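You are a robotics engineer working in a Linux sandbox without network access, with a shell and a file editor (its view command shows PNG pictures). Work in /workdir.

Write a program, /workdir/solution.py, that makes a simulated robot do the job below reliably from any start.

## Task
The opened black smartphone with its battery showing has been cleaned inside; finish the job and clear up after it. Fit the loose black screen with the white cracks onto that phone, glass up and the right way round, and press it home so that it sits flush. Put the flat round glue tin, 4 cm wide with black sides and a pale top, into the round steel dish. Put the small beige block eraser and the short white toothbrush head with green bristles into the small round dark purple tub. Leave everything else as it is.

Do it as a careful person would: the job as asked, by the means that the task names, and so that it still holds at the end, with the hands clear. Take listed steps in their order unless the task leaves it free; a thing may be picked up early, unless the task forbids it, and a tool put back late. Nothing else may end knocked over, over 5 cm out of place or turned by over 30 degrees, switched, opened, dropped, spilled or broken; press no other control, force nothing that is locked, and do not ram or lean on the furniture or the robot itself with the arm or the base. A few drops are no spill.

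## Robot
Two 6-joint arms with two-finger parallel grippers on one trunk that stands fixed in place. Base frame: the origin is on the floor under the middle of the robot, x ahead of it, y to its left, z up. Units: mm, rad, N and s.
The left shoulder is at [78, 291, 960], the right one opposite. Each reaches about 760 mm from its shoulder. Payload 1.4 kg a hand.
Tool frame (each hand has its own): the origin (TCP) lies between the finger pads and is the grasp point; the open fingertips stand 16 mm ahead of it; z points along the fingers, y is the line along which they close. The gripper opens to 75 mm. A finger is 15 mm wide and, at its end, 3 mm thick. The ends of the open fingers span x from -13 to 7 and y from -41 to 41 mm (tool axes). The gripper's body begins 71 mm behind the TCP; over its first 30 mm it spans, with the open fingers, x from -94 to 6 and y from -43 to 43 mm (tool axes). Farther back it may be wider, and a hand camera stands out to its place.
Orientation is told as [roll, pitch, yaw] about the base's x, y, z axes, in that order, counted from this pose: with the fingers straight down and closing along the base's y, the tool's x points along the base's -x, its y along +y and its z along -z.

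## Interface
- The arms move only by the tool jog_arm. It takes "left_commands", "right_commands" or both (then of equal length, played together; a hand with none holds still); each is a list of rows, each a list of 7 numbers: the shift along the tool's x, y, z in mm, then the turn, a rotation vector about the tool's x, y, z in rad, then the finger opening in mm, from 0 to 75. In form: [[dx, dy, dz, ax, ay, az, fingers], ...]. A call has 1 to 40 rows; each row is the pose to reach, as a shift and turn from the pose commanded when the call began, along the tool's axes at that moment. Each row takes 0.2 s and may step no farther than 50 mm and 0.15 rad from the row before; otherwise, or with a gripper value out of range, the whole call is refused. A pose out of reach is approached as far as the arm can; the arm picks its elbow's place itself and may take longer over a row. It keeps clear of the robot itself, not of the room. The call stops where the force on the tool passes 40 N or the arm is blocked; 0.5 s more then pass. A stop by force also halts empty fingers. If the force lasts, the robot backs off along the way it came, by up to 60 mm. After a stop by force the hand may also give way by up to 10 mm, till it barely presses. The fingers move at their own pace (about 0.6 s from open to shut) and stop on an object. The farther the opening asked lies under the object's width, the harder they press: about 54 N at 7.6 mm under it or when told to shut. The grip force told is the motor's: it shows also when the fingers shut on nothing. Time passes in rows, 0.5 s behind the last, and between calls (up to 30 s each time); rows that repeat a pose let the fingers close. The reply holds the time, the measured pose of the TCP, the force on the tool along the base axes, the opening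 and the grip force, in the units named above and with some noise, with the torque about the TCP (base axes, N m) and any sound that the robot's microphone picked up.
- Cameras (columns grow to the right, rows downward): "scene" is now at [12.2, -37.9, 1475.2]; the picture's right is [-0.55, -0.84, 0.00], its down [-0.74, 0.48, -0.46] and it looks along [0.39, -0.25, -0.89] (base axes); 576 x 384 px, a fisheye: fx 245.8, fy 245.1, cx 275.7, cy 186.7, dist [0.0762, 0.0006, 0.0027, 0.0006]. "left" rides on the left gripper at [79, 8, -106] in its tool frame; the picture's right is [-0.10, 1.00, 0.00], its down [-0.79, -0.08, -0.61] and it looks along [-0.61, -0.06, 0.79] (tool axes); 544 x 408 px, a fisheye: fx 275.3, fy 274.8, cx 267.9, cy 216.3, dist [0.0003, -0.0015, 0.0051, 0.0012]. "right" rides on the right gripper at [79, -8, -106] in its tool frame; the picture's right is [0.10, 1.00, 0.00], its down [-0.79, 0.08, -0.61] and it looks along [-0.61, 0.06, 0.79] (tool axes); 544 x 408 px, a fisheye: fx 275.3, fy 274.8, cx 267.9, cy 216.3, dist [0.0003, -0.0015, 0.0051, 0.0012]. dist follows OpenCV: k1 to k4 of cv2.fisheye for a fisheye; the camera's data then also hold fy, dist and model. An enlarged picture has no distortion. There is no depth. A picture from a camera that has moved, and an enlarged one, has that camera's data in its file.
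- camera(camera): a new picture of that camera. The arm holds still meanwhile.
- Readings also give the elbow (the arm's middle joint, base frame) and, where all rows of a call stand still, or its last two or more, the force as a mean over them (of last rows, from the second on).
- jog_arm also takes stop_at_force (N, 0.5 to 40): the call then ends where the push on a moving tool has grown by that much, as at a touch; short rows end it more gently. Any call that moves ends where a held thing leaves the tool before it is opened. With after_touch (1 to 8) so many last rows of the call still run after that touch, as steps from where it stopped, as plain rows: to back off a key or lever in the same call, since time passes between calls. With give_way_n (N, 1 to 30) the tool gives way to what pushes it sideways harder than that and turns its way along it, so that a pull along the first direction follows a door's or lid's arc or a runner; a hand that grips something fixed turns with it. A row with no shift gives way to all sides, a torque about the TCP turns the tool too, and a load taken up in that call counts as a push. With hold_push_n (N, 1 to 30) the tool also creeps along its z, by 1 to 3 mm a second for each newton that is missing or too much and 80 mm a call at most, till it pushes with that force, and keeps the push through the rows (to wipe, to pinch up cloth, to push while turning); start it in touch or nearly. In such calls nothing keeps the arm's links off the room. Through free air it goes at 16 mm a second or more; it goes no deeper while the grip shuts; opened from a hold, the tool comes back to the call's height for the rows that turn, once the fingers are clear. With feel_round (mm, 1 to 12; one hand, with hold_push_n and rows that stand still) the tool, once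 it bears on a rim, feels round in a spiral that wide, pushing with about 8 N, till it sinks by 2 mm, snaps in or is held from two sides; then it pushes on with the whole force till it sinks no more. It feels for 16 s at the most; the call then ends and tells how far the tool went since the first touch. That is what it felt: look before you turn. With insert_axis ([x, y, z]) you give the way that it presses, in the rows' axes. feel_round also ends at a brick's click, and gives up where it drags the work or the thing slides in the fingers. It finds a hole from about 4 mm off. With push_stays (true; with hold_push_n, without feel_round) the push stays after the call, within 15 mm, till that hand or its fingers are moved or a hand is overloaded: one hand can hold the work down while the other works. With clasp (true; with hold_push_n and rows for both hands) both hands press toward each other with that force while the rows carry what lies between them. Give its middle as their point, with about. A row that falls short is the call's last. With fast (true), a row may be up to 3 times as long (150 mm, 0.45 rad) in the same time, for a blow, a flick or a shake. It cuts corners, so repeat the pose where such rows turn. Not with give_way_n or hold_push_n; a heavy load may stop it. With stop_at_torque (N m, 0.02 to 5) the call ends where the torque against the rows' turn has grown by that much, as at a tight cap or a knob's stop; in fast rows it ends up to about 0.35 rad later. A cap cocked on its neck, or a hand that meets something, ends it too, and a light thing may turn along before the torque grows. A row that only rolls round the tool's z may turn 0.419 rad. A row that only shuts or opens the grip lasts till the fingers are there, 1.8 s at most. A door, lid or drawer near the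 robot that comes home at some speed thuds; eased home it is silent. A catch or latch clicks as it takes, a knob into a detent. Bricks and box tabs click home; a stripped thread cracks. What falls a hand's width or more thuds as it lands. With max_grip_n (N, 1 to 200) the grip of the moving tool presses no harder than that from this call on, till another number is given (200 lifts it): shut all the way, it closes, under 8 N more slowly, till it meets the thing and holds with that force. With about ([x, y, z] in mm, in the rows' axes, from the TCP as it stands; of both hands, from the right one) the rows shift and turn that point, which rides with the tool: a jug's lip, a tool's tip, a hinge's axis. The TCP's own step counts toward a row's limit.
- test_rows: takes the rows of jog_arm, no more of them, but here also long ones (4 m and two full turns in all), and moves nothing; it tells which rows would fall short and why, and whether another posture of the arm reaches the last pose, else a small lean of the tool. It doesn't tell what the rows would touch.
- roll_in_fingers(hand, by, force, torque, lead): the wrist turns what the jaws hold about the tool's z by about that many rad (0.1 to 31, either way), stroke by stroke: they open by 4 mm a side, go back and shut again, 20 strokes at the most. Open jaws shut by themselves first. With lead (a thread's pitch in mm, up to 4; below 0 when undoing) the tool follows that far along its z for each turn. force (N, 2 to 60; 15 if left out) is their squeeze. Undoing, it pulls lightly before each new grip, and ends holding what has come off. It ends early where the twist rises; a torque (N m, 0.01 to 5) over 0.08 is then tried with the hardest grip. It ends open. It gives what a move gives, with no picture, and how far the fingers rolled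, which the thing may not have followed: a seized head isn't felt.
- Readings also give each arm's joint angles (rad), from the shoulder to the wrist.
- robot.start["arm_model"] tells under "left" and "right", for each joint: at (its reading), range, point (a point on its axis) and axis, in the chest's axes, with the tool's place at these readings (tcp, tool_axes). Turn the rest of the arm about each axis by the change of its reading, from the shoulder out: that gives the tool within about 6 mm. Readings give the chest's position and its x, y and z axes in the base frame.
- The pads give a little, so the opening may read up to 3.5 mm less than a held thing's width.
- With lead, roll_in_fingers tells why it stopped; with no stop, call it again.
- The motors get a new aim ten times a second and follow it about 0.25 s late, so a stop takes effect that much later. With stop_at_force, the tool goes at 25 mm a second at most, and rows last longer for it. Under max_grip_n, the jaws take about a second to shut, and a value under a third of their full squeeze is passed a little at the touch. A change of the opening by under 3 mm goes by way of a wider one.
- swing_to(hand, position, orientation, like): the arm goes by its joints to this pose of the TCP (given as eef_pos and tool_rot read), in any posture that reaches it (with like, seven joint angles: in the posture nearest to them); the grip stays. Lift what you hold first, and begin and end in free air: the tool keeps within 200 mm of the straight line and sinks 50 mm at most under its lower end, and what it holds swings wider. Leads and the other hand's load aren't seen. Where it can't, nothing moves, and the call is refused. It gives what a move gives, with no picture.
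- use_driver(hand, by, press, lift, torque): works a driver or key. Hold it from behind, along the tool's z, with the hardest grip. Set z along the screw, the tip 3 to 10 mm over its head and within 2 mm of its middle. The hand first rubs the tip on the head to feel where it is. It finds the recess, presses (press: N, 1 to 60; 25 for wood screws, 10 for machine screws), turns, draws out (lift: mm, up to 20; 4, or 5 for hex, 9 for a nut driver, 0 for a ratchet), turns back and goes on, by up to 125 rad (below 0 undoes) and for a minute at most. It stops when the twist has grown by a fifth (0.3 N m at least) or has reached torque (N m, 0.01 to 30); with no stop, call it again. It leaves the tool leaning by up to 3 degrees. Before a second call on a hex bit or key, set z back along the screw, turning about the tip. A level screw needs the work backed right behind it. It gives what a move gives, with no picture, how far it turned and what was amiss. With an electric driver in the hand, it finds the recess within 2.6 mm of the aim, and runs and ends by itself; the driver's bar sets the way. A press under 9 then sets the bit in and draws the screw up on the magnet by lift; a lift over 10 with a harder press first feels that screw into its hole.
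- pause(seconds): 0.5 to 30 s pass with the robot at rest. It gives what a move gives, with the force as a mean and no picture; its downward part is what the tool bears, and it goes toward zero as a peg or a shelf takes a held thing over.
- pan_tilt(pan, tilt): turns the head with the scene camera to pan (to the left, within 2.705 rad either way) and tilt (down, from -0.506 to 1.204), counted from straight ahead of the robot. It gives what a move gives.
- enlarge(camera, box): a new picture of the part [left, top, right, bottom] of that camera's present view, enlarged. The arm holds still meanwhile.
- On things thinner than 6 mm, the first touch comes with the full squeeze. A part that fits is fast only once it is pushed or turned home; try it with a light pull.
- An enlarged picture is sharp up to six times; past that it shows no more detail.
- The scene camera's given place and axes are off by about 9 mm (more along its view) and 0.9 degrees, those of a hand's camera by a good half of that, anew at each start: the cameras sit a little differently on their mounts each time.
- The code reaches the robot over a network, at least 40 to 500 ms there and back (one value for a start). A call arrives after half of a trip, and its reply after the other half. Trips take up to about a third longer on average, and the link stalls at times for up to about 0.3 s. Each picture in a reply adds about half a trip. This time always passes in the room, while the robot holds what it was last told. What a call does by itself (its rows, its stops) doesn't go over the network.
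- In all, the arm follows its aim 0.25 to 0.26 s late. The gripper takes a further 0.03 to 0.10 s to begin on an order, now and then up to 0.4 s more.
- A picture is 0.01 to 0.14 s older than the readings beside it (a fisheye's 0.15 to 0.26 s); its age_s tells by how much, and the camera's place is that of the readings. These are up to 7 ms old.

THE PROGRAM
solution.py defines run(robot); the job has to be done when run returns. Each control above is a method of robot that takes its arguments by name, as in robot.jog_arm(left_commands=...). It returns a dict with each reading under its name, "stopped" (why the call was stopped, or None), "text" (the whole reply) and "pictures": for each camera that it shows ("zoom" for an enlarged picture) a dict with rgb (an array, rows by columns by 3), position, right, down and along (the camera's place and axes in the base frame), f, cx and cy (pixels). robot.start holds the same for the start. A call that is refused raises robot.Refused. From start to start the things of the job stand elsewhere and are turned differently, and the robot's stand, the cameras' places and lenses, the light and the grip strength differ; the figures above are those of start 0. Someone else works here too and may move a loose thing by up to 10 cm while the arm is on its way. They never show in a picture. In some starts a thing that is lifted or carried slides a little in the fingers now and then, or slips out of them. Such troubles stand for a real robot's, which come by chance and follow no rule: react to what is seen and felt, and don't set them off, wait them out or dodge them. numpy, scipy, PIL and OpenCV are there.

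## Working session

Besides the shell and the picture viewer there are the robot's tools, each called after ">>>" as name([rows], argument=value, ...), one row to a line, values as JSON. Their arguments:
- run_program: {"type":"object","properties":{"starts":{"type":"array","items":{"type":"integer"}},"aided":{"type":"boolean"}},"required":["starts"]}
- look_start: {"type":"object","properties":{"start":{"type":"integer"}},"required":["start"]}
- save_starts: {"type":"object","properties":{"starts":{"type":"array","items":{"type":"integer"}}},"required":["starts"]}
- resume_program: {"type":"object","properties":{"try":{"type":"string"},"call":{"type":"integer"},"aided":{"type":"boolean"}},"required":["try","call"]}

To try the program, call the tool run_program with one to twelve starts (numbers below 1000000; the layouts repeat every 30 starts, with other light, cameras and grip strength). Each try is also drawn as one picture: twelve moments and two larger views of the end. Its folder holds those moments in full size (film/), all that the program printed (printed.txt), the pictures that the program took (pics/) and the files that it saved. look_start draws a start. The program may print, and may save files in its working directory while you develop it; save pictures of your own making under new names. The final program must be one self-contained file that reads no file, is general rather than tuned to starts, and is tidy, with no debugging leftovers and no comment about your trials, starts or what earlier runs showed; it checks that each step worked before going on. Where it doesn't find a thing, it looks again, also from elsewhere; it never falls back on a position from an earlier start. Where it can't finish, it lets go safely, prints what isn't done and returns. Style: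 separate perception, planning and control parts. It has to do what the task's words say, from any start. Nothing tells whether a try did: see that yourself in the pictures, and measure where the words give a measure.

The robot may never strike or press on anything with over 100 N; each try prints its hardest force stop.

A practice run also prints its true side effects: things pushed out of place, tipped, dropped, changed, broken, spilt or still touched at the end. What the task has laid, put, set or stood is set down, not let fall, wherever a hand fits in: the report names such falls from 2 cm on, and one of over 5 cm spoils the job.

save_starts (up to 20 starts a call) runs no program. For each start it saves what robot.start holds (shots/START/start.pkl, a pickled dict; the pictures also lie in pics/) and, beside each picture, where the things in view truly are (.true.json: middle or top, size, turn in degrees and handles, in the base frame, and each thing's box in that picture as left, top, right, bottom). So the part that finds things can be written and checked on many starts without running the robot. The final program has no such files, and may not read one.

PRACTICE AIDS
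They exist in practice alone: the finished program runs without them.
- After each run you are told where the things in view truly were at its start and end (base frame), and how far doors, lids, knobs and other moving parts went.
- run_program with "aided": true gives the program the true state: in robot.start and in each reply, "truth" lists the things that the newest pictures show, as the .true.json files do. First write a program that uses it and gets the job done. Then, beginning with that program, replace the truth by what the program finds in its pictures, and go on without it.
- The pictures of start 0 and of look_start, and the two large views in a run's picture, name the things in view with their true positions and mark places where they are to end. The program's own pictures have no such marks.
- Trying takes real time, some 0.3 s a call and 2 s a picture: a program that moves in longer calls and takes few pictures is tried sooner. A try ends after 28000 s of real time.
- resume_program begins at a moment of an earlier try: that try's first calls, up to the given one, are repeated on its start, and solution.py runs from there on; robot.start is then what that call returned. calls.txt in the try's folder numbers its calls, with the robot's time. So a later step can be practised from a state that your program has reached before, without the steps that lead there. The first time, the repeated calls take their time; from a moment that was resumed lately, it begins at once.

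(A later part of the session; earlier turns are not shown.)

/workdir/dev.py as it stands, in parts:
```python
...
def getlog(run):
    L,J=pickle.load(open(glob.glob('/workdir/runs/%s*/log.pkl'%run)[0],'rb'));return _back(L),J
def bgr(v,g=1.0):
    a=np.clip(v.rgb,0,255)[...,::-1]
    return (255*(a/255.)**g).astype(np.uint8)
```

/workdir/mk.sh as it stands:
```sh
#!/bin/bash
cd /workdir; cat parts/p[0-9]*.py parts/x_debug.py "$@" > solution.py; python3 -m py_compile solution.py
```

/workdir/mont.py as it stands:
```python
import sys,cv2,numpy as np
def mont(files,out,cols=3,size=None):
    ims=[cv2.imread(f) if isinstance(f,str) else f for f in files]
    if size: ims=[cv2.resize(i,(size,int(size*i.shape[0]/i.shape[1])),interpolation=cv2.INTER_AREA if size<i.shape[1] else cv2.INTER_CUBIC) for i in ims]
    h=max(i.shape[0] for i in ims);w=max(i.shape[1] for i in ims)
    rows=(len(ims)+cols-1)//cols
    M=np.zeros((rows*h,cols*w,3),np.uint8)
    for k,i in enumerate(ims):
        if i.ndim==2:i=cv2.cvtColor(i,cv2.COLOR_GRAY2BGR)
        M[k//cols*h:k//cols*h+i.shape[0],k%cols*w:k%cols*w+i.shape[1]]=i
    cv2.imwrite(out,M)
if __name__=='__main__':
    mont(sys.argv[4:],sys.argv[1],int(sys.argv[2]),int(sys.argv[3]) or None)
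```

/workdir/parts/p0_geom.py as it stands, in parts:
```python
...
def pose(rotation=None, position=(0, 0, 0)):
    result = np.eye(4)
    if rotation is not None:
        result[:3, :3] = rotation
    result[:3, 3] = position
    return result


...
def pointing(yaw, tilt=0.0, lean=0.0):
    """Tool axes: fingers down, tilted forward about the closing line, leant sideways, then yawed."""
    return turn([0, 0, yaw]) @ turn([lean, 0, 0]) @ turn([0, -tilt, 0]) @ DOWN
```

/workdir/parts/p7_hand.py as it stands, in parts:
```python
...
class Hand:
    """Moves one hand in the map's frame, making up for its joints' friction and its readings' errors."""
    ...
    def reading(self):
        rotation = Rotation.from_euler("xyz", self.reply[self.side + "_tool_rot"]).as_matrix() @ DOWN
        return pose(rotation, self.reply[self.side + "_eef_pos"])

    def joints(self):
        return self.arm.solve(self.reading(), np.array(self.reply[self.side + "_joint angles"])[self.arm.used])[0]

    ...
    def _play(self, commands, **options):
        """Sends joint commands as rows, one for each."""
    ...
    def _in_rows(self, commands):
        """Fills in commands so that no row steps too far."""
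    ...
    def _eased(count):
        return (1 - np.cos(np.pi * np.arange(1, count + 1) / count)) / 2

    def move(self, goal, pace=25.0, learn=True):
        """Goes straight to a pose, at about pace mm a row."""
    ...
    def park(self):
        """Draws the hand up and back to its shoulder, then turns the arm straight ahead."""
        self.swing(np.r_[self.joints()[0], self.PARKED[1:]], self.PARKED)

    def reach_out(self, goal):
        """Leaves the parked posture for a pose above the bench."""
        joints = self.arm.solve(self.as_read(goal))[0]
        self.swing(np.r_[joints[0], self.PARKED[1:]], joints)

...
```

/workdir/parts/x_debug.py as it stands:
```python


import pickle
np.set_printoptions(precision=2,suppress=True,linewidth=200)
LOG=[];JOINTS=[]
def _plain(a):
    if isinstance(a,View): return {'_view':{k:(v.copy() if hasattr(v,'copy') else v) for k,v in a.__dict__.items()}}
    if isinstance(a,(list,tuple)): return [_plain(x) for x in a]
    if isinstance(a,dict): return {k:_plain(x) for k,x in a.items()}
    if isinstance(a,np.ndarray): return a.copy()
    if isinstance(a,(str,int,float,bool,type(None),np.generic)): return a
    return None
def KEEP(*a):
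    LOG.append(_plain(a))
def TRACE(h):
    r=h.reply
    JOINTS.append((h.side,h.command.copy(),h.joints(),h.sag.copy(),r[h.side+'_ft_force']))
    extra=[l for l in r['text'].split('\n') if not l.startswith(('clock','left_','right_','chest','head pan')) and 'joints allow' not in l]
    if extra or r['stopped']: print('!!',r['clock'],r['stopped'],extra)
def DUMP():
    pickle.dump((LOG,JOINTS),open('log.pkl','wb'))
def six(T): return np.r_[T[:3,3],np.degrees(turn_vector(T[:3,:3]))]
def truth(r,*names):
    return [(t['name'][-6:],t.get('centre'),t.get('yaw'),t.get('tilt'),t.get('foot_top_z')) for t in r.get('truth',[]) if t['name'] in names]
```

>>> run_program(starts=[0], aided=true)

```text
start 0: the program crashed; ended at 120 s after 77 calls; force stops 0; side effects: none; picture: runs/012_start0/film.png
truly, at the start (base frame, mm): cracked phone middle [459.0, -44.0, 766.0], turned -93.0 degrees; UV glue tin middle [465.0, 95.0, 768.0], turned -90.0 degrees; screw dish top [658.0, 35.0, 784.0], turned -90.0 degrees; rubber eraser middle [581.0, -55.0, 773.0], turned -90.0 degrees; screw tub middle [386.0, 94.0, 781.0], turned 5.0 degrees; toothbrush head middle [523.0, 94.0, 769.0], turned -43.0 degrees; tape wad middle [391.0, 292.0, 761.0], turned -90.0 degrees; abrasive pad middle [408.0, -363.0, 767.0], turned -91.0 degrees; data plug middle [391.0, -330.0, 768.0], turned 165.0 degrees; backlight panel middle [476.0, 225.0, 761.0], turned -177.0 degrees; glue crumb middle [397.0, -269.0, 764.0], turned -90.0 degrees; laminator power switch middle [347.0, 425.0, 809.0], turned to -12.0 degrees (shut -12.0, open 12.0); back film middle [469.0, -346.0, 766.0], turned -90.0 degrees; cracked screen middle [383.0, -40.0, 765.0], turned -92.0 degrees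; flux syringe plunger middle [437.0, -290.0, 766.0], slid to 0.0 (shut 0.0, open 19.0); steel tweezers arm middle [463.0, -308.0, 767.0], turned to 3.0 degrees (shut 3.0, open 0.0)
truly, at the end (base frame, mm): cracked phone middle [434.0, -40.0, 766.0], turned -94.0 degrees; UV glue tin middle [465.0, 95.0, 768.0], turned -90.0 degrees; screw dish top [658.0, 35.0, 784.0], turned -90.0 degrees; rubber eraser middle [581.0, -55.0, 773.0], turned -90.0 degrees; screw tub middle [386.0, 94.0, 781.0], turned 5.0 degrees; toothbrush head middle [523.0, 94.0, 769.0], turned -43.0 degrees; cracked screen middle [362.0, -38.0, 765.0], turned -94.0 degrees; phone battery middle [434.0, -50.0, 766.0], turned -94.0 degrees; plastic disc middle [541.0, -30.0, 763.0], turned -90.0 degrees; camera bezel middle [547.0, 4.0, 764.0], turned -90.0 degrees; eject pin middle [554.0, -47.0, 763.0], turned 100.0 degrees; plastic pry disc middle [570.0, -21.0, 766.0], turned -90.0 degrees; memory card middle [561.0, -84.0, 763.0], turned -90.0 degrees; moisture tab middle [571.0, -41.0, 763.0], turned -102.0 degrees; liner strip middle [568.0, -65.0, 763.0], turned -90.0 degrees; steel spatula middle [408.0, -204.0, 765.0], turned 54.0 degrees
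truly, parts that move: laminator power switch turns from -12 (shut) to 12 (open) degrees: -12 at the start, -12 to -12 on the way, -12 at the end; flux syringe plunger slides from 0 (shut) to 19 (open) mm: 0 at the start, 0 to 0 on the way, 0 at the end; steel tweezers arm turns from 3 (shut) to 0 (open) degrees: 3 at the start, 3 to 3 on the way, 3 at the end; laminator lid turns from 0 (shut) to 100 (open) degrees: -0 at the start, -0 to -0 on the way, -0 at the end; laminator start button slides from 0 (shut) to 2 (open) mm: -0 at the start, -0 to -0 on the way, -0 at the end; black tweezers arm turns from 3 (shut) to 0 (open) degrees: 3 at the start, 3 to 3 on the way, 3 at the end; glue syringe plunger slides from 0 (shut) to 19 (open) mm: 0 at the start, 0 to 0 on the way, 0 at the end
.8  -1.03  6.44 -0.17 -0.16  0.28]
down -2 [-0.55 -0.19 -2.06 -0.1  -0.24 -0.23] [-0.7, -0.8, 0.7]
down -5 [-0.63  0.53 -3.76 -0.05 -0.11  0.05] [-4.4, -3.2, 2.2]
down -9 [ 0.22  0.46 -3.66  0.19  0.11 -0.13] [-3.3, -2.1, 5.6]
  look 1.0 shift [ 1.78 10.2  -4.39] twist [ 1.33 -2.97  3.45]
on glass [-1.47 -0.05 -3.39  0.11  0.25 -0.17]
up [-0.88  0.09 -2.79  0.1   0.26  0.  ]
  look 0.89 shift [ 1.57  9.21 -5.04] twist [ 1.52 -2.83  3.67]
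opened [-1.22  0.83 -3.34  0.32 -0.09  0.12] [(' phone', [459.0, -44.0, 766.0], -93.0, 0, [763.0, 770.0]), ('screen', [383.0, -40.0, 765.0], -92.0, 1, [763.0, 767.0])]
down -6 [ 3.85 -3.32 -5.54 -0.76 -0.73 -0.2 ] [-4.7, -4.4, 1.5]
down -10 [ 2.21 -4.15 -5.84 -0.76 -0.73 -0.14] [1.7, 2.1, 4.8]
down -13 [ 2.3  -3.65 -6.63 -1.17 -0.49  0.08] [2.2, 2.5, 6.8]
  look 1.0 shift [ 0.91 10.88  0.08] twist [ 1.45 -1.46  3.41]
on mat [ 3.86 -2.48 -1.52  0.19 -0.28 -0.17] [(' phone', [460.0, -44.0, 766.0], -93.0, 0, [763.0, 770.0]), ('screen', [383.0, -40.0, 765.0], -92.0, 1, [763.0, 767.0])]
width 1.7 32.2 [(' phone', [443.0, -42.0, 766.0], -94.0, 0, [763.0, 770.0]), ('screen', [371.0, -38.0, 765.0], -94.0, 2, [763.0, 767.0])]
  look 0.21 shift [ 0.74 10.22  0.74] twist [ 1.54 -2.01  3.33]
shut [  4.68 -15.93  -0.93  -3.52  -0.54   0.48]
!! 119.9 stopped in row 7 (right hand): the held thing left the tool; the commanded pose is now the measured one ['stopped in row 7 (right hand): the held thing left the tool; the commanded pose is now the measured one']
Traceback (most recent call last):
  File "solution.py", line 667, in run
    try: run2(robot)
         ~~~~^^^^^^^
  File "solution.py", line 729, in run2
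    T=h.pose();H=inverse(T)@S;T[2,3]+=18;h.move(T,4,learn=False);print('width',h.width(),TR())
                                         ~~~~~~^^^^^^^^^^^^^^^^^
  File "solution.py", line 565, in move
    self._follow(path, learn)
    ~~~~~~~~~~~~^^^^^^^^^^^^^
  File "solution.py", line 535, in _follow
    self._play(self._in_rows(commands + commands[-1:]))
    ~~~~~~~~~~^^^^^^^^^^^^^^^^^^^^^^^^^^^^^^^^^^^^^^^^^
  File "solution.py", line 525, in _play
    raise Halted(str(self.reply["stopped"]))
<run_path>.Halted: stopped in row 7 (right hand): the held thing left the tool; the commanded pose is now the measured one
```

```bash
cd /workdir; head -32 runs/012_start0/printed.txt; python3 - <<E
from dev import *
L,J=getlog('012')
lk=[l for l in L if l[0]=='look']
print(len(lk))
mont([bgr(l[2],.7) for l in lk[-4:]],'v/a.png',2,700)
for j in J[-14:]: print((j[1]-j[2])*1000,j[2]*1000,j[4])
E
```

```text
calib 0.9150141643059491 [  80.37    4.39 -105.72]
calib 0.9072463768115943 [  68.69   -6.75 -103.44]
phone [458.32 -36.08 770.    -0.    -0.    86.41] 0.564
  look 1.0 shift [-0.09 15.76 -4.69] twist [ 1.09 -2.5   3.31]
  look 0.84 shift [ 2.08  9.89 -5.02] twist [ 3.14 -3.26  3.01]
screen [-0.34 74.49 -4.14  0.04 -0.94  2.85] 0.5384615384615384
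  look 1.0 shift [-0.71 16.2  -6.66] twist [ 1.34 -2.37  3.5 ]
screen [-1.34 69.39 -3.88 -0.27 -1.18  0.26] 0.6071428571428571
  look 0.98 shift [ 1.35  9.54 -1.49] twist [ 1.71 -3.61  2.97]
screen [-0.07 70.8  -4.62 -1.48 -0.11  0.06] 0.6540284360189573
  look 0.99 shift [ 1.89 12.91 -5.  ] twist [ 1.46 -2.54  3.31]
screen [ 0.51 71.16 -7.35 -0.93 -1.61 -0.02] 0.5905511811023622
  look 0.98 shift [ 2.39 10.27 -4.26] twist [ 1.39 -2.6   3.36]
screen [-0.85 70.05 -8.38 -0.85 -1.77 -0.94] 0.3589041095890411
tip [-2.58  1.84  5.54  0.04  0.29  0.99]
  look 1.0 shift [ 1.88 10.93 -4.8 ] twist [ 1.41 -2.75  3.46]
screen [-0.96 69.83 -8.52 -1.   -1.63 -0.92] 0.37249283667621774
tip [-0.09  0.91  3.9  -0.07  0.21 -0.02]
  look 1.0 shift [ 1.42 11.87 -4.66] twist [ 1.49 -2.91  3.48]
screen [-1.17 69.92 -8.69 -1.17 -1.68 -0.96] 0.4
tip [ 1.8  -1.03  6.44 -0.17 -0.16  0.28]
down -2 [-0.55 -0.19 -2.06 -0.1  -0.24 -0.23] [-0.7, -0.8, 0.7]
down -5 [-0.63  0.53 -3.76 -0.05 -0.11  0.05] [-4.4, -3.2, 2.2]
down -9 [ 0.22  0.46 -3.66  0.19  0.11 -0.13] [-3.3, -2.1, 5.6]
  look 1.0 shift [ 1.78 10.2  -4.39] twist [ 1.33 -2.97  3.45]
on glass [-1.47 -0.05 -3.39  0.11  0.25 -0.17]
up [-0.88  0.09 -2.79  0.1   0.26  0.  ]
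  look 0.89 shift [ 1.57  9.21 -5.04] twist [ 1.52 -2.83  3.67]
opened [-1.22  0.83 -3.34  0.32 -0.09  0.12] [(' phone', [459.0, -44.0, 766.0], -93.0, 0, [763.0, 770.0]), ('screen', [383.0, -40.0, 765.0], -92.0, 1, [763.0, 767.0])]
down -6 [ 3.85 -3.32 -5.54 -0.76 -0.73 -0.2 ] [-4.7, -4.4, 1.5]
down -10 [ 2.21 -4.15 -5.84 -0.76 -0.73 -0.14] [1.7, 2.1, 4.8]
down -13 [ 2.3  -3.65 -6.63 -1.17 -0.49  0.08] [2.2, 2.5, 6.8]
12
[ 0.784 -6.22   5.151  0.666  0.027  3.908] [ 724.315  875.711 1327.293  990.054 1558.517 -713.398] [2.2, 1.1, -1.4]
[-2.982 -0.654 -8.139  5.321 -3.87  -7.011] [ 722.323  878.322 1323.216  993.377 1554.837 -713.463] [-0.3, -0.5, 0.1]
[-1.452 -5.103  3.073 -4.261  0.95  -2.878] [ 721.215  877.933 1309.312 1004.963 1555.402 -720.609] [-4.7, -3.9, 0.6]
[-1.009 13.496  3.896 -0.388  1.158  4.03 ] [ 717.509  883.614 1334.947  973.463 1553.726 -715.366] [-0.7, -0.8, 0.7]
[ 3.308 21.136 -9.77   1.109  3.707 -3.099] [ 719.192  886.174 1337.968  970.109 1554.454 -718.62 ] [-4.4, -3.2, 2.2]
[  2.91   26.957   1.726 -29.308   4.961  -1.08 ] [ 719.964  894.918 1322.126  982.781 1553.854 -714.752] [-3.3, -2.1, 5.6]
[  3.187   8.833   2.181 -31.559  -3.027  -4.531] [ 721.677  894.616 1320.969  984.263 1553.928 -716.037] [-1.8, -1.8, 2.5]
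[  3.729  -8.321   8.574 -34.898  -6.621  -2.557] [ 721.387  894.872 1319.624  985.355 1553.944 -716.328] [0.2, 0.7, 1.3]
[  3.188  -6.669   6.514 -32.838  -3.754  -4.971] [ 721.928  893.219 1321.684  983.295 1551.077 -713.914] [0.2, 1.8, 1.1]
[  2.097   8.463   3.916 -19.665   1.275   1.298] [ 725.521  901.131 1313.057  963.139 1557.9   -704.46 ] [-4.7, -4.4, 1.5]
[ 0.366 17.404 17.122 -6.348 -6.894 -7.981] [ 721.798  899.177 1318.049  960.162 1558.07  -709.18 ] [1.7, 2.1, 4.8]
[  1.136  33.129  17.457  -4.701 -16.739  -8.63 ] [ 726.229  897.673 1325.004  953.185 1565.971 -708.619] [2.2, 2.5, 6.8]
[  2.977  32.007  19.685  32.043 -57.147   6.794] [ 724.388  898.795 1322.776  916.442 1606.379 -724.042] [0.6, -1.5, 6.5]
[  4.513 -15.028  -8.495  10.96  -13.399   4.95 ] [ 722.851  871.049 1307.71   956.538 1562.635 -722.199] [1.1, 1.1, 0.4]
```

View /workdir/v/a.png

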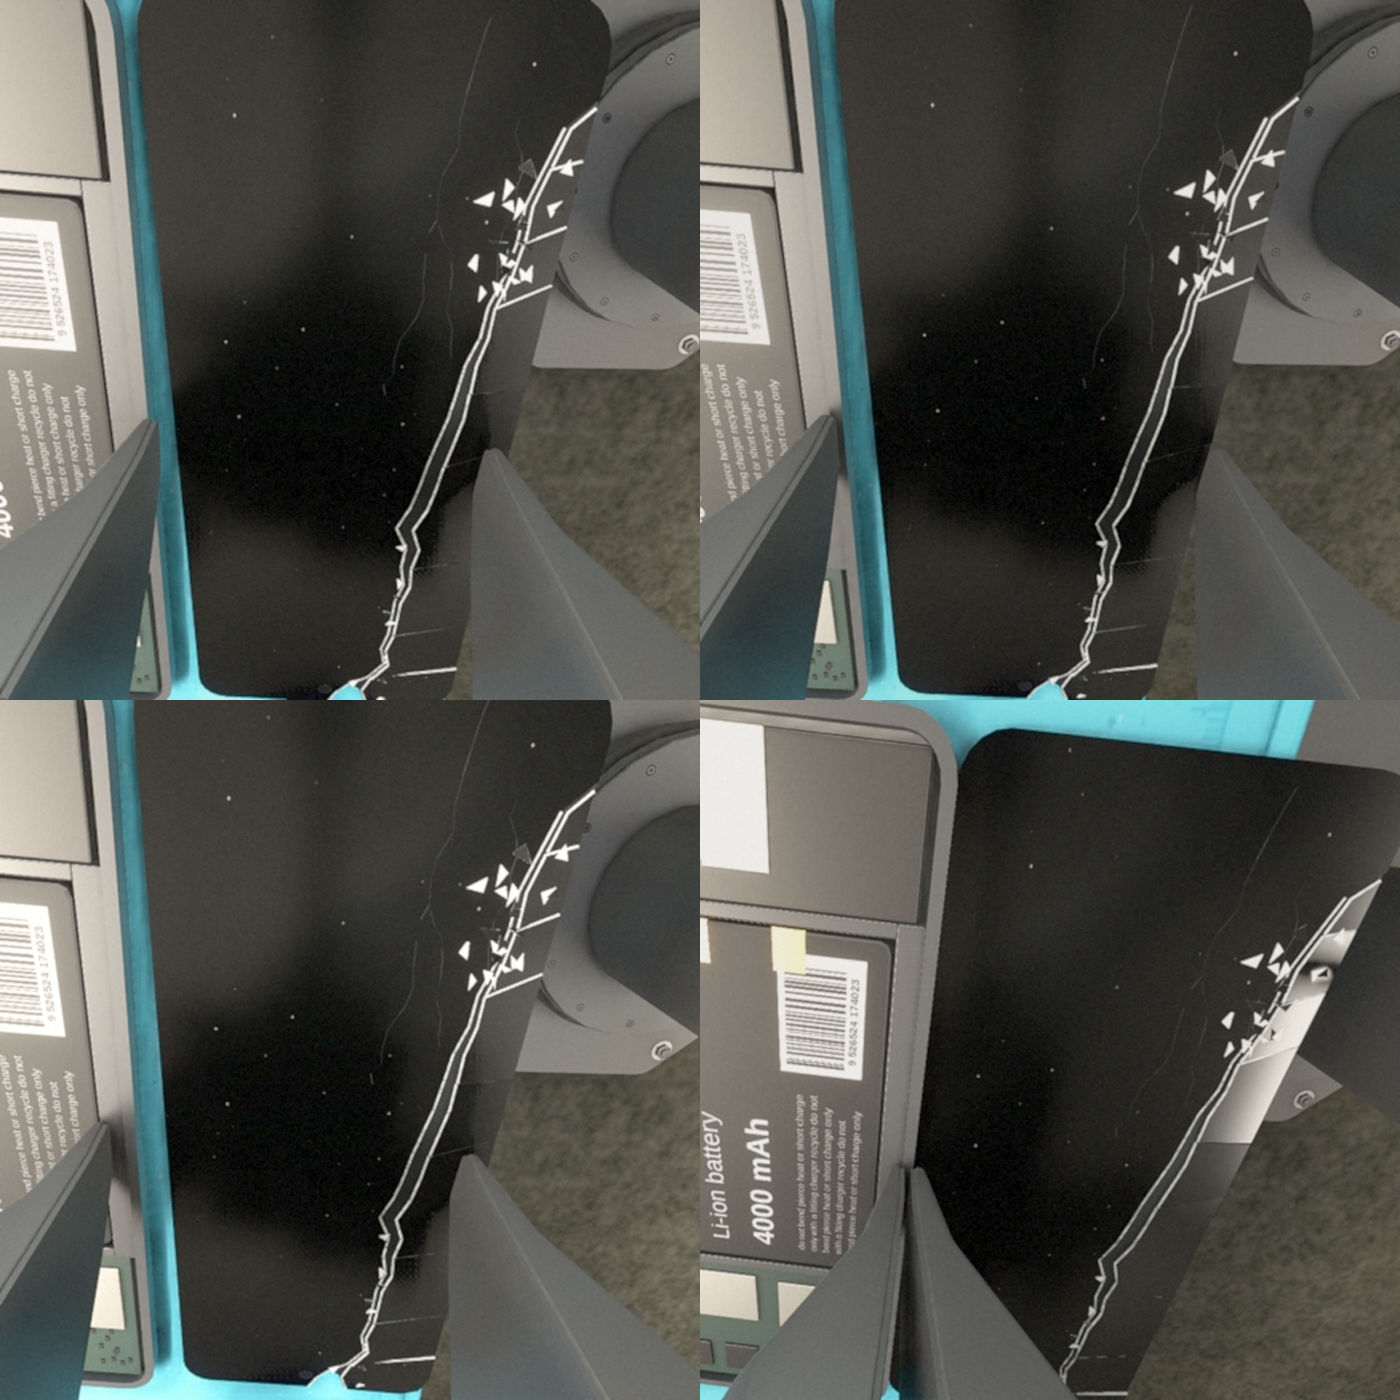

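```bash
cd /workdir; cat > parts/e7.py <<'E'
def run(robot):
    try: run2(robot)
    finally: DUMP()
def run2(robot):
    hands={s:Hand(robot,s) for s in ('left','right')}
    for h in hands.values():
        T=h.pose();T[0,3]=min(T[0,3],200);h.move(T);h.park()
    h=hands['right']
    G=pose(pointing(1.53),(385,-45,840));h.reach_out(G)
    q0=h.joints();print(q0,h.sag*1000)
    S=np.array([3,11,7,4,4,7])/1000
    def go(cs):
        h._play(h._in_rows(cs));return h.joints()
    rec=[]
    go([q0-5*S]*3)
    for k in list(np.arange(-5,3,0.25))+list(np.arange(3,-3,-0.25)):
        q=go([q0+k*S]);rec.append((k,(q-q0)*1000,(q0+k*S-q)*1000))
    KEEP('ramp',rec)
    for n in (2,4,8):
        for sgn in (1,-1):
            rec=[]
            for rep in range(4):
                d=sgn*np.array([.02,.03,.03,.03,.03,.04])
                go([q0-d-sgn*S]*2)
                q=go([q0+sgn*S-d*(1-e) for e in h._eased(n)]+[q0+sgn*S]);rec.append((q-q0)*1000)
            print('approach',n,sgn,np.mean(rec,0),np.std(rec,0))
    for amp in (3,2.4,2.0):
        rec=[]
        for rep in range(4):
            go([q0+(-1)**rep*4*S]*2)
            q=go([q0+S*amp*(-1)**i*(1-i/20) for i in range(20)]+[q0]);rec.append((q-q0)*1000)
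        print('dither',amp,np.mean(rec,0),np.std(rec,0))
    for pulse in (1.6,2,2.4,2.8,3.2,3.6):
        rec=[]
        for sgn in (1,1,-1,-1):
            a=h.joints();q=go([a+sgn*pulse*S,a]);rec.append((q-a)*1000)
        print('pulse',pulse,*rec)
E
./mk.sh parts/e7.py
```

```text
(no output)
```

>>> run_program(starts=[0], aided=true)

```text
start 0: the program ran to its end; ended at 276 s after 158 calls; force stops 0; side effects: none; picture: runs/013_start0/film.png
truly, at the start (base frame, mm): cracked phone middle [459.0, -44.0, 766.0], turned -93.0 degrees; UV glue tin middle [465.0, 95.0, 768.0], turned -90.0 degrees; screw dish top [658.0, 35.0, 784.0], turned -90.0 degrees; rubber eraser middle [581.0, -55.0, 773.0], turned -90.0 degrees; screw tub middle [386.0, 94.0, 781.0], turned 5.0 degrees; toothbrush head middle [523.0, 94.0, 769.0], turned -43.0 degrees; tape wad middle [391.0, 292.0, 761.0], turned -90.0 degrees; abrasive pad middle [408.0, -363.0, 767.0], turned -91.0 degrees; data plug middle [391.0, -330.0, 768.0], turned 165.0 degrees; backlight panel middle [476.0, 225.0, 761.0], turned -177.0 degrees; glue crumb middle [397.0, -269.0, 764.0], turned -90.0 degrees; laminator power switch middle [347.0, 425.0, 809.0], turned to -12.0 degrees (shut -12.0, open 12.0); back film middle [469.0, -346.0, 766.0], turned -90.0 degrees; cracked screen middle [383.0, -40.0, 765.0], turned -92.0 degrees; flux syringe plunger middle [437.0, -290.0, 766.0], slid to 0.0 (shut 0.0, open 19.0); steel tweezers arm middle [463.0, -308.0, 767.0], turned to 3.0 degrees (shut 3.0, open 0.0)
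truly, at the end (base frame, mm): cracked phone middle [459.0, -44.0, 766.0], turned -93.0 degrees; UV glue tin middle [465.0, 95.0, 768.0], turned -90.0 degrees; screw dish top [658.0, 35.0, 784.0], turned -90.0 degrees; rubber eraser middle [581.0, -55.0, 773.0], turned -90.0 degrees; screw tub middle [386.0, 94.0, 781.0], turned 5.0 degrees; toothbrush head middle [523.0, 94.0, 769.0], turned -43.0 degrees; cracked screen middle [383.0, -41.0, 765.0], turned -92.0 degrees; phone battery middle [458.0, -54.0, 766.0], turned -93.0 degrees; steel spatula middle [408.0, -204.0, 765.0], turned 54.0 degrees; black tweezers arm middle [446.0, -199.0, 767.0], turned to 3.0 degrees (shut 3.0, open 0.0); black tweezers middle [453.0, -195.0, 764.0], turned 29.0 degrees; glue syringe plunger middle [467.0, -207.0, 766.0], slid to 0.0 (shut 0.0, open 19.0); glue syringe middle [499.0, -189.0, 766.0], turned -150.0 degrees; plastic disc middle [541.0, -30.0, 763.0], turned -90.0 degrees; eject pin middle [554.0, -47.0, 763.0], turned 100.0 degrees; memory card middle [561.0, -84.0, 763.0], turned -90.0 degrees
truly, parts that move: laminator power switch turns from -12 (shut) to 12 (open) degrees: -12 at the start, -12 to -12 on the way, -12 at the end; flux syringe plunger slides from 0 (shut) to 19 (open) mm: 0 at the start, 0 to 0 on the way, 0 at the end; steel tweezers arm turns from 3 (shut) to 0 (open) degrees: 3 at the start, 3 to 3 on the way, 3 at the end; laminator lid turns from 0 (shut) to 100 (open) degrees: -0 at the start, -0 to -0 on the way, -0 at the end; laminator start button slides from 0 (shut) to 2 (open) mm: -0 at the start, -0 to -0 on the way, -0 at the end; black tweezers arm turns from 3 (shut) to 0 (open) degrees: 3 at the start, 3 to 3 on the way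, 3 at the end; glue syringe plunger slides from 0 (shut) to 19 (open) mm: 0 at the start, 0 to 0 on the way, 0 at the end
[ 0.74  0.76  1.35  1.03  1.57 -0.8 ] [-4.21  3.87  2.15 -1.62  0.89 -1.43]
approach 2 1 [-1.08 -2.04  5.7  -2.59  0.03  1.67] [2.71 2.43 5.83 4.18 2.08 2.91]
approach 2 -1 [-2.16  3.42  2.12 -4.87  0.35 -5.15] [1.65 4.72 5.45 1.55 2.16 2.4 ]
approach 4 1 [-0.95  0.53  5.57 -0.26 -1.18 -0.18] [1.53 1.52 2.61 2.57 1.84 1.3 ]
approach 4 -1 [-2.47  5.41 -3.6  -1.44 -2.12 -1.96] [0.76 2.83 1.49 1.12 1.79 1.04]
approach 8 1 [-0.94 -2.37 12.94 -4.18 -2.76 -0.42] [0.8  2.24 1.28 3.34 1.43 0.83]
approach 8 -1 [-1.57  3.16  0.98 -4.48 -2.13 -3.57] [0.51 2.15 4.55 3.46 1.59 0.58]
dither 3 [-1.83  0.69  7.21 -4.89 -1.2  -2.57] [1.11 2.94 4.14 3.34 1.26 1.41]
dither 2.4 [-2.7  -0.81  9.57 -6.08 -2.97 -3.19] [0.9  2.59 3.45 1.49 1.61 1.59]
dither 2.0 [-2.68  0.14  9.51 -6.62 -2.97 -3.92] [0.26 2.13 3.66 2.27 1.57 1.02]
pulse 1.6 [-0.89  2.44 13.73 -3.44  0.12  2.19] [-1.17 -0.73 17.46 -5.42  1.5   1.  ] [  0.64  -2.2   12.76 -13.36  -2.77  -3.43] [-1.29  1.16  6.66 -8.49 -3.44 -4.34]
pulse 2 [-0.99  0.67 13.9  -7.54  2.92  1.15] [-0.15  2.11 11.11  3.04  0.72  5.2 ] [ 0.21 -4.17 13.02 -9.53 -1.95 -3.85] [-2.41 -1.12  1.26 -5.05 -1.88 -7.56]
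pulse 2.4 [-0.52  8.08 15.16 -3.46  0.45 -0.  ] [ 0.33  3.5  11.68 -7.45  2.12  2.66] [-1.53 -1.65  0.79 -4.05 -1.99 -3.76] [-4.59  0.46  1.15 -3.58 -4.64 -5.81]
pulse 2.8 [ 0.76 10.65 12.53 -6.99  2.67 -0.6 ] [-0.21 13.41  7.62 -7.76  5.06  3.59] [-2.74 -5.19  2.34 -8.32 -4.14 -5.41] [ -2.94  -3.45   5.05 -11.48  -0.02  -4.31]
pulse 3.2 [-1.9  15.08 13.76 -5.62  2.9   1.18] [1.34 1.63 3.35 1.88 6.85 5.03] [ -4.09 -10.25  15.17 -16.21  -1.19  -6.73] [ -5.98 -13.17  10.39  -9.05  -4.75  -8.7 ]
pulse 3.6 [-0.96  3.18 13.49 -0.71  6.96  2.08] [ 2.5  -0.15  2.57 -4.16  8.18  2.76] [ -3.71 -11.24   4.79 -11.87  -2.01  -2.7 ] [ -1.59  -7.72   4.77 -10.49  -1.06  -4.18]
```

```bash
cd /workdir; head -3 runs/013_start0/printed.txt; python3 - <<E
from dev import *
np.set_printoptions(precision=1,suppress=True,linewidth=200)
L,J=getlog('013')
for k,q,l in L[0][1]: print(k,q,l)
E
```

```text
[ 0.74  0.76  1.35  1.03  1.57 -0.8 ] [-4.21  3.87  2.15 -1.62  0.89 -1.43]
approach 2 1 [-1.08 -2.04  5.7  -2.59  0.03  1.67] [2.71 2.43 5.83 4.18 2.08 2.91]
approach 2 -1 [-2.16  3.42  2.12 -4.87  0.35 -5.15] [1.65 4.72 5.45 1.55 2.16 2.4 ]
-5.0 [-10.5 -40.9 -17.2 -22.7 -16.7 -28.3] [ -4.5 -14.1 -17.8   2.7  -3.3  -6.7]
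-4.75 [-11.5 -39.2 -24.3 -17.3 -16.8 -29.3] [ -2.7 -13.1  -8.9  -1.7  -2.2  -3.9]
-4.5 [-11.9 -39.6 -30.1 -17.5 -17.6 -28.3] [-1.6 -9.9 -1.4 -0.5 -0.4 -3.2]
-4.25 [-11.3 -37.4 -33.3 -14.4 -16.8 -27.9] [-1.5 -9.4  3.5 -2.6 -0.2 -1.9]
-4.0 [-10.2 -38.5 -30.2 -13.6 -15.2 -27. ] [-1.8 -5.5  2.2 -2.4 -0.8 -1. ]
-3.75 [-10.1 -40.3 -26.8 -18.  -15.5 -28.8] [-1.1 -0.9  0.6  3.   0.5  2.5]
-3.5 [ -9.4 -37.6 -31.2 -10.7 -14.8 -23.3] [-1.1 -0.9  6.7 -3.3  0.8 -1.2]
-3.25 [-10.  -39.6 -28.1 -13.2 -16.5 -25.8] [0.3 3.8 5.3 0.2 3.5 3.1]
-3.0 [-10.1 -39.2 -21.4  -9.8 -13.6 -21.4] [ 1.1  6.2  0.4 -2.2  1.6  0.4]
-2.75 [ -8.2 -37.5 -24.4  -8.6 -13.6 -20.6] [-0.   7.2  5.1 -2.4  2.6  1.4]
-2.5 [ -7.5 -36.2 -21.4 -10.7 -12.7 -20. ] [0.  8.7 3.9 0.7 2.7 2.5]
-2.25 [ -6.6 -35.2 -16.8 -12.1 -12.4 -17.2] [-0.2 10.5  1.   3.1  3.4  1.5]
-2.0 [ -7.2 -35.3 -14.8 -13.3 -11.7 -16.9] [ 1.2 13.3  0.8  5.3  3.7  2.9]
-1.75 [ -6.8 -29.1 -16.   -7.7 -10.7 -16.9] [1.5 9.9 3.8 0.7 3.7 4.6]
-1.5 [ -6.7 -26.3 -15.1  -7.2 -11.8 -13.9] [2.2 9.8 4.6 1.2 5.8 3.4]
-1.25 [ -5.3 -23.3  -9.5  -7.3 -10.1 -12.8] [1.6 9.5 0.8 2.3 5.1 4. ]
-1.0 [ -6.4 -22.9  -9.4  -6.4 -11.5 -12.9] [ 3.4 11.9  2.4  2.4  7.5  5.9]
-0.75 [ -5.9 -14.6  -5.8  -1.4  -8.3 -12.7] [ 3.6  6.3  0.6 -1.6  5.3  7.4]
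-0.5 [ -5.4 -16.5  -2.4  -5.8  -8.3 -12.2] [ 3.9 11.  -1.1  3.8  6.3  8.7]
-0.25 [ -5.9 -15.1  -2.8  -3.9  -8.2  -7.7] [ 5.1 12.4  1.   2.9  7.2  6. ]
0.0 [ -5.4 -10.5   1.1   0.3  -6.5  -7.4] [ 5.4 10.5 -1.1 -0.3  6.5  7.4]
0.25 [-5.  -9.7  0.  -0.2 -5.8 -6.9] [ 5.7 12.4  1.7  1.2  6.8  8.7]
0.5 [-3.9 -0.3  2.4  5.  -5.6 -0.9] [ 5.4  5.8  1.1 -3.   7.6  4.4]
0.75 [-3.2 -1.2  5.1  1.2 -4.9 -0.2] [5.4 9.5 0.2 1.8 7.9 5.4]
1.0 [ 0.9 -0.6  6.5  1.9  2.2  3. ] [ 2.1 11.6  0.5  2.1  1.8  4. ]
1.25 [ 0.2  3.5 12.1  1.4  1.5  5.3] [ 3.5 10.2 -3.4  3.6  3.5  3.4]
1.5 [-0.1  3.7 14.2 -1.   1.5  5. ] [ 4.6 12.8 -3.7  7.   4.5  5.5]
1.75 [ 0.8  3.8 23.3 -4.5  1.5  6. ] [  4.4  15.5 -11.1  11.5   5.5   6.2]
2.0 [ 0.9  5.5 23.7 -4.4  2.2  6.1] [ 5.1 16.5 -9.7 12.4  5.8  7.9]
2.25 [ 1.6 13.5 23.1  4.4  3.   5.1] [ 5.2 11.2 -7.3  4.6  6.  10.7]
2.5 [ 0.6 16.4 24.   5.6  3.6  9.3] [ 6.9 11.1 -6.5  4.4  6.4  8.2]
2.75 [ 1.5 14.6 27.5  1.1  3.6 10.1] [ 6.8 15.6 -8.2  9.9  7.4  9.2]
3.0 [ 2.4 17.2 27.8  0.3  2.8 10. ] [ 6.6 15.8 -6.8 11.7  9.2 11. ]
2.75 [ 2.1 16.5 28.6  0.2  2.9  9.7] [ 6.2 13.7 -9.3 10.8  8.1  9.6]
2.5 [ 4.3 19.5 26.7  0.6  7.  12.1] [ 3.2  8.  -9.2  9.4  3.   5.4]
2.25 [ 3.9 20.2 24.7  8.2  6.3 11.8] [ 2.8  4.5 -8.9  0.8  2.7  3.9]
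2.0 [ 1.8 18.9 26.5  1.3  4.2 11.5] [  4.2   3.1 -12.5   6.7   3.8   2.5]
1.75 [ 2.5 18.7 26.4 -0.4  6.4 10.2] [  2.8   0.6 -14.1   7.4   0.6   2.1]
1.5 [ 2.  20.7 22.3  2.3  5.7 10.7] [  2.5  -4.2 -11.8   3.7   0.3  -0.2]
1.25 [ 0.2 18.5 15.8  3.9  2.9  8.6] [ 3.6 -4.8 -7.   1.1  2.1  0.1]
1.0 [ 0.1 20.5 10.3  6.1  4.2 10.6] [ 2.9 -9.5 -3.3 -2.1 -0.2 -3.6]
0.75 [ 0.  20.7  7.5  3.   3.   5.4] [  2.2 -12.4  -2.2   0.    0.   -0.1]
0.5 [ 0.  18.5 10.4  0.   2.3  4.3] [  1.5 -13.   -6.9   2.   -0.3  -0.8]
0.25 [-0.7 16.4  6.7 -2.6  2.2  4.5] [  1.4 -13.6  -5.    3.6  -1.2  -2.7]
0.0 [-0.9 15.7 -0.4  6.6  0.8  4.3] [  0.9 -15.7   0.4  -6.6  -0.8  -4.3]
-0.25 [-2.1 14.5 -1.7  1.4 -1.2 -2. ] [  1.3 -17.2  -0.   -2.4   0.2   0.3]
-0.5 [-2.3  8.8 -3.7 -1.6 -2.1 -2.3] [  0.8 -14.3   0.2  -0.4   0.1  -1.2]
-0.75 [-1.9  8.6 -5.5 -0.2 -2.8 -1.9] [ -0.3 -16.8   0.3  -2.8  -0.2  -3.3]
-1.0 [-2.8  1.9 -8.1 -7.2 -2.3 -1.7] [ -0.2 -12.9   1.1   3.2  -1.7  -5.3]
-1.25 [ -2.4   3.4 -10.5  -1.4  -4.3  -2.4] [ -1.3 -17.2   1.8  -3.6  -0.7  -6.4]
-1.5 [ -2.6  -1.1 -12.9  -6.5  -3.9  -8.4] [ -1.9 -15.4   2.4   0.5  -2.1  -2.1]
-1.75 [ -4.8  -4.2 -11.6  -4.6  -6.8 -10.6] [ -0.5 -15.1  -0.6  -2.4  -0.2  -1.6]
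-2.0 [ -4.3  -3.8 -19.3   1.2  -5.4 -10.2] [ -1.7 -18.2   5.3  -9.2  -2.6  -3.8]
-2.25 [ -3.8 -11.7 -15.2 -11.2  -5.   -8.4] [ -2.9 -13.   -0.6   2.2  -4.   -7.3]
-2.5 [ -5.5 -13.3 -15.6 -10.5  -9.6 -17. ] [ -2.  -14.2  -1.9   0.5  -0.4  -0.5]
-2.75 [ -5.1 -12.3 -18.2  -6.8  -8.8 -16.6] [ -3.2 -17.9  -1.1  -4.2  -2.2  -2.7]
```

```bash
cd /workdir; sed -i "s/JOINTS.append((h.side,h.command.copy(),h.joints(),h.sag.copy(),r\[h.side+'_ft_force'\]))/JOINTS.append((h.side,h.command.copy(),h.joints(),h.sag.copy(),r[h.side+'_ft_force'],np.array(r[h.side+'_joint angles'])[h.arm.used],h.reading(),h.arm.forward(h.command)))/" parts/x_debug.py
cat > parts/e7.py <<'E'
def run(robot):
    try: run2(robot)
    finally: DUMP()
def run2(robot):
    hands={s:Hand(robot,s) for s in ('left','right')}
    for h in hands.values():
        T=h.pose();T[0,3]=min(T[0,3],200);h.move(T);h.park()
    h=hands['right']
    G=pose(pointing(1.53),(385,-45,840));h.reach_out(G)
    q0=h.joints()
    np.set_printoptions(precision=1,suppress=True,linewidth=200)
    raw=lambda:np.array(h.reply['right_joint angles'])[h.arm.used]
    r0=raw();T0=h.reading()
    def show(t): print(t,(h.command-q0)*1000,(raw()-r0)*1000,(h.joints()-q0)*1000,h.reading()[:3,3]-T0[:3,3])
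    for i in range(5):
        h._play([h.command]);show('still')
    c0=h.command.copy()
    for j in (2,3,1):
        for k in (4,8,12,16,20,24,28,32,36,28,20,12,4,0,-4,-8,-12,-16,-20,-24,-28,0):
            c=c0.copy();c[j]+=k/1000;h._play([c]);show('j%d %d'%(j,k))
E
./mk.sh parts/e7.py
```

```text
(no output)
```

>>> run_program(starts=[0], aided=true)

```text
start 0: the program ran to its end; ended at 99 s after 76 calls; force stops 0; side effects: none; picture: runs/014_start0/film.png
truly, at the start (base frame, mm): cracked phone middle [459.0, -44.0, 766.0], turned -93.0 degrees; UV glue tin middle [465.0, 95.0, 768.0], turned -90.0 degrees; screw dish top [658.0, 35.0, 784.0], turned -90.0 degrees; rubber eraser middle [581.0, -55.0, 773.0], turned -90.0 degrees; screw tub middle [386.0, 94.0, 781.0], turned 5.0 degrees; toothbrush head middle [523.0, 94.0, 769.0], turned -43.0 degrees; tape wad middle [391.0, 292.0, 761.0], turned -90.0 degrees; abrasive pad middle [408.0, -363.0, 767.0], turned -91.0 degrees; data plug middle [391.0, -330.0, 768.0], turned 165.0 degrees; backlight panel middle [476.0, 225.0, 761.0], turned -177.0 degrees; glue crumb middle [397.0, -269.0, 764.0], turned -90.0 degrees; laminator power switch middle [347.0, 425.0, 809.0], turned to -12.0 degrees (shut -12.0, open 12.0); back film middle [469.0, -346.0, 766.0], turned -90.0 degrees; cracked screen middle [383.0, -40.0, 765.0], turned -92.0 degrees; flux syringe plunger middle [437.0, -290.0, 766.0], slid to 0.0 (shut 0.0, open 19.0); steel tweezers arm middle [463.0, -308.0, 767.0], turned to 3.0 degrees (shut 3.0, open 0.0)
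truly, at the end (base frame, mm): cracked phone middle [459.0, -44.0, 766.0], turned -93.0 degrees; UV glue tin middle [465.0, 95.0, 768.0], turned -90.0 degrees; screw dish top [658.0, 35.0, 784.0], turned -90.0 degrees; rubber eraser middle [581.0, -55.0, 773.0], turned -90.0 degrees; screw tub middle [386.0, 94.0, 781.0], turned 5.0 degrees; toothbrush head middle [523.0, 94.0, 769.0], turned -43.0 degrees; cracked screen middle [383.0, -40.0, 765.0], turned -92.0 degrees; phone battery middle [458.0, -54.0, 766.0], turned -93.0 degrees; plastic disc middle [541.0, -30.0, 763.0], turned -90.0 degrees; camera bezel middle [547.0, 4.0, 764.0], turned -90.0 degrees; eject pin middle [554.0, -47.0, 763.0], turned 100.0 degrees; steel spatula middle [408.0, -204.0, 765.0], turned 54.0 degrees; black tweezers arm middle [446.0, -199.0, 767.0], turned to 3.0 degrees (shut 3.0, open 0.0); black tweezers middle [453.0, -195.0, 764.0], turned 29.0 degrees; memory card middle [561.0, -84.0, 763.0], turned -90.0 degrees; plastic pry disc middle [570.0, -21.0, 766.0], turned -90.0 degrees
truly, parts that move: laminator power switch turns from -12 (shut) to 12 (open) degrees: -12 at the start, -12 to -12 on the way, -12 at the end; flux syringe plunger slides from 0 (shut) to 19 (open) mm: 0 at the start, 0 to 0 on the way, 0 at the end; steel tweezers arm turns from 3 (shut) to 0 (open) degrees: 3 at the start, 3 to 3 on the way, 3 at the end; laminator lid turns from 0 (shut) to 100 (open) degrees: -0 at the start, -0 to -0 on the way, -0 at the end; laminator start button slides from 0 (shut) to 2 (open) mm: -0 at the start, -0 to -0 on the way, -0 at the end; black tweezers arm turns from 3 (shut) to 0 (open) degrees: 3 at the start, 3 to 3 on the way, 3 at the end; glue syringe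 plunger slides from 0 (shut) to 19 (open) mm: 0 at the start, 0 to 0 on the way, 0 at the end
4] [-1. 12.  2. -8. -1. -9.] [-2.2 13.3 -1.8 -7.3 -1.3 -9.1] [ 1.3 -0.1 -5.1]
j1 8 [-2.3 22.7 -5.8 -1.8 -2.3 -7.4] [-1. 12.  2. -5. -1. -9.] [-1.  14.  -2.6 -3.  -1.3 -7.9] [ 0.3 -0.3 -5.1]
j1 12 [-2.3 26.7 -5.8 -1.8 -2.3 -7.4] [-1. 12.  0. -5. -1. -9.] [-1.  14.4 -2.  -4.  -1.3 -7.9] [ 0.3 -0.3 -5.4]
j1 16 [-2.3 30.7 -5.8 -1.8 -2.3 -7.4] [ -3.  21.  -2.   0.  -5. -11.] [-4.4 23.1 -3.9 -0.1 -4.6 -9.3] [-0.2 -2.  -8.4]
j1 20 [-2.3 34.7 -5.8 -1.8 -2.3 -7.4] [-3. 23. -2.  0. -3. -9.] [-2.6 23.5 -2.9 -0.8 -2.5 -8.4] [-0.6 -1.8 -8.7]
j1 24 [-2.3 38.7 -5.8 -1.8 -2.3 -7.4] [-3. 21.  2. -5. -3. -9.] [-2.5 22.4 -0.7 -4.9 -2.6 -9.4] [-0.3 -1.5 -8.9]
j1 28 [-2.3 42.7 -5.8 -1.8 -2.3 -7.4] [-1. 26.  0. -5. -3. -9.] [-2.  27.3 -1.4 -4.8 -1.1 -8.8] [ -0.6  -1.8 -10.6]
j1 32 [-2.3 46.7 -5.8 -1.8 -2.3 -7.4] [ -1.  28.   5. -12.  -3.  -9.] [ -1.   28.    3.6 -11.9  -2.5  -8.8] [ -1.   -1.3 -12.2]
j1 36 [-2.3 50.7 -5.8 -1.8 -2.3 -7.4] [ 0. 33.  4. -8. -1. -9.] [-0.4 33.9  3.1 -9.5 -1.7 -8. ] [ -2.   -2.  -14.3]
j1 28 [-2.3 42.7 -5.8 -1.8 -2.3 -7.4] [ -3.  35.  -3.  -1.  -3. -11.] [-2.7 36.2 -4.  -1.8 -3.  -9.3] [ -1.4  -2.5 -13.5]
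j1 20 [-2.3 34.7 -5.8 -1.8 -2.3 -7.4] [-3. 37. -5.  2. -3. -9.] [-2.7 37.5 -7.2  2.9 -3.  -9.3] [ -1.6  -2.7 -13.2]
j1 12 [-2.3 26.7 -5.8 -1.8 -2.3 -7.4] [ 0. 35. -3. -1. -1. -9.] [-0.7 35.3 -4.5 -1.1  0.4 -7.4] [ -1.5  -2.2 -12.9]
j1 4 [-2.3 18.7 -5.8 -1.8 -2.3 -7.4] [-1. 35. -5.  0. -3. -9.] [-1.6 34.8 -4.8  0.4 -3.1 -8.2] [ -1.8  -2.2 -12.7]
j1 0 [-2.3 14.7 -5.8 -1.8 -2.3 -7.4] [-1. 35. -5.  2. -3. -9.] [-2.  34.9 -5.5  2.3 -1.6 -8.6] [ -1.7  -2.7 -12.5]
j1 -4 [-2.3 10.7 -5.8 -1.8 -2.3 -7.4] [-3. 26. -5. -3. -3. -9.] [-3.2 27.1 -7.1 -1.  -3.2 -8. ] [ 0.1 -1.3 -9.3]
j1 -8 [-2.3  6.7 -5.8 -1.8 -2.3 -7.4] [-3. 26. -5. -1. -3. -9.] [-2.5 26.3 -5.8 -0.7 -2.5 -9.3] [-0.2 -1.4 -9.2]
j1 -12 [-2.3  2.7 -5.8 -1.8 -2.3 -7.4] [-3. 17. -3. -1. -3. -9.] [-3.7 18.2 -4.9 -2.  -4.1 -8.7] [ 0.7 -0.9 -6.3]
j1 -16 [-2.3 -1.3 -5.8 -1.8 -2.3 -7.4] [-3. 16. -3. -1. -3. -9.] [-2.5 17.3 -7.1 -0.3 -2.7 -7.5] [ 0.8 -0.4 -5.4]
j1 -20 [-2.3 -5.3 -5.8 -1.8 -2.3 -7.4] [-1. 12. -5. -1. -5. -9.] [-0.9 14.5 -7.3 -0.9 -3.4 -7.8] [ 0.7  0.6 -4.3]
j1 -24 [-2.3 -9.3 -5.8 -1.8 -2.3 -7.4] [-3.  9. -5.  2. -3. -9.] [-3.8  8.8 -5.6  0.3 -3.5 -8.7] [ 1.4 -0.4 -2.4]
j1 -28 [ -2.3 -13.3  -5.8  -1.8  -2.3  -7.4] [-3. -4. -3. -5. -5. -9.] [-3.5 -3.7 -3.9 -5.8 -3.7 -8.4] [3.1 1.4 2. ]
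j1 0 [-2.3 14.7 -5.8 -1.8 -2.3 -7.4] [-1. -4. -3. -3. -3. -9.] [-0.7 -1.9 -4.4 -3.6 -3.  -7.7] [2.  1.8 1.5]
```

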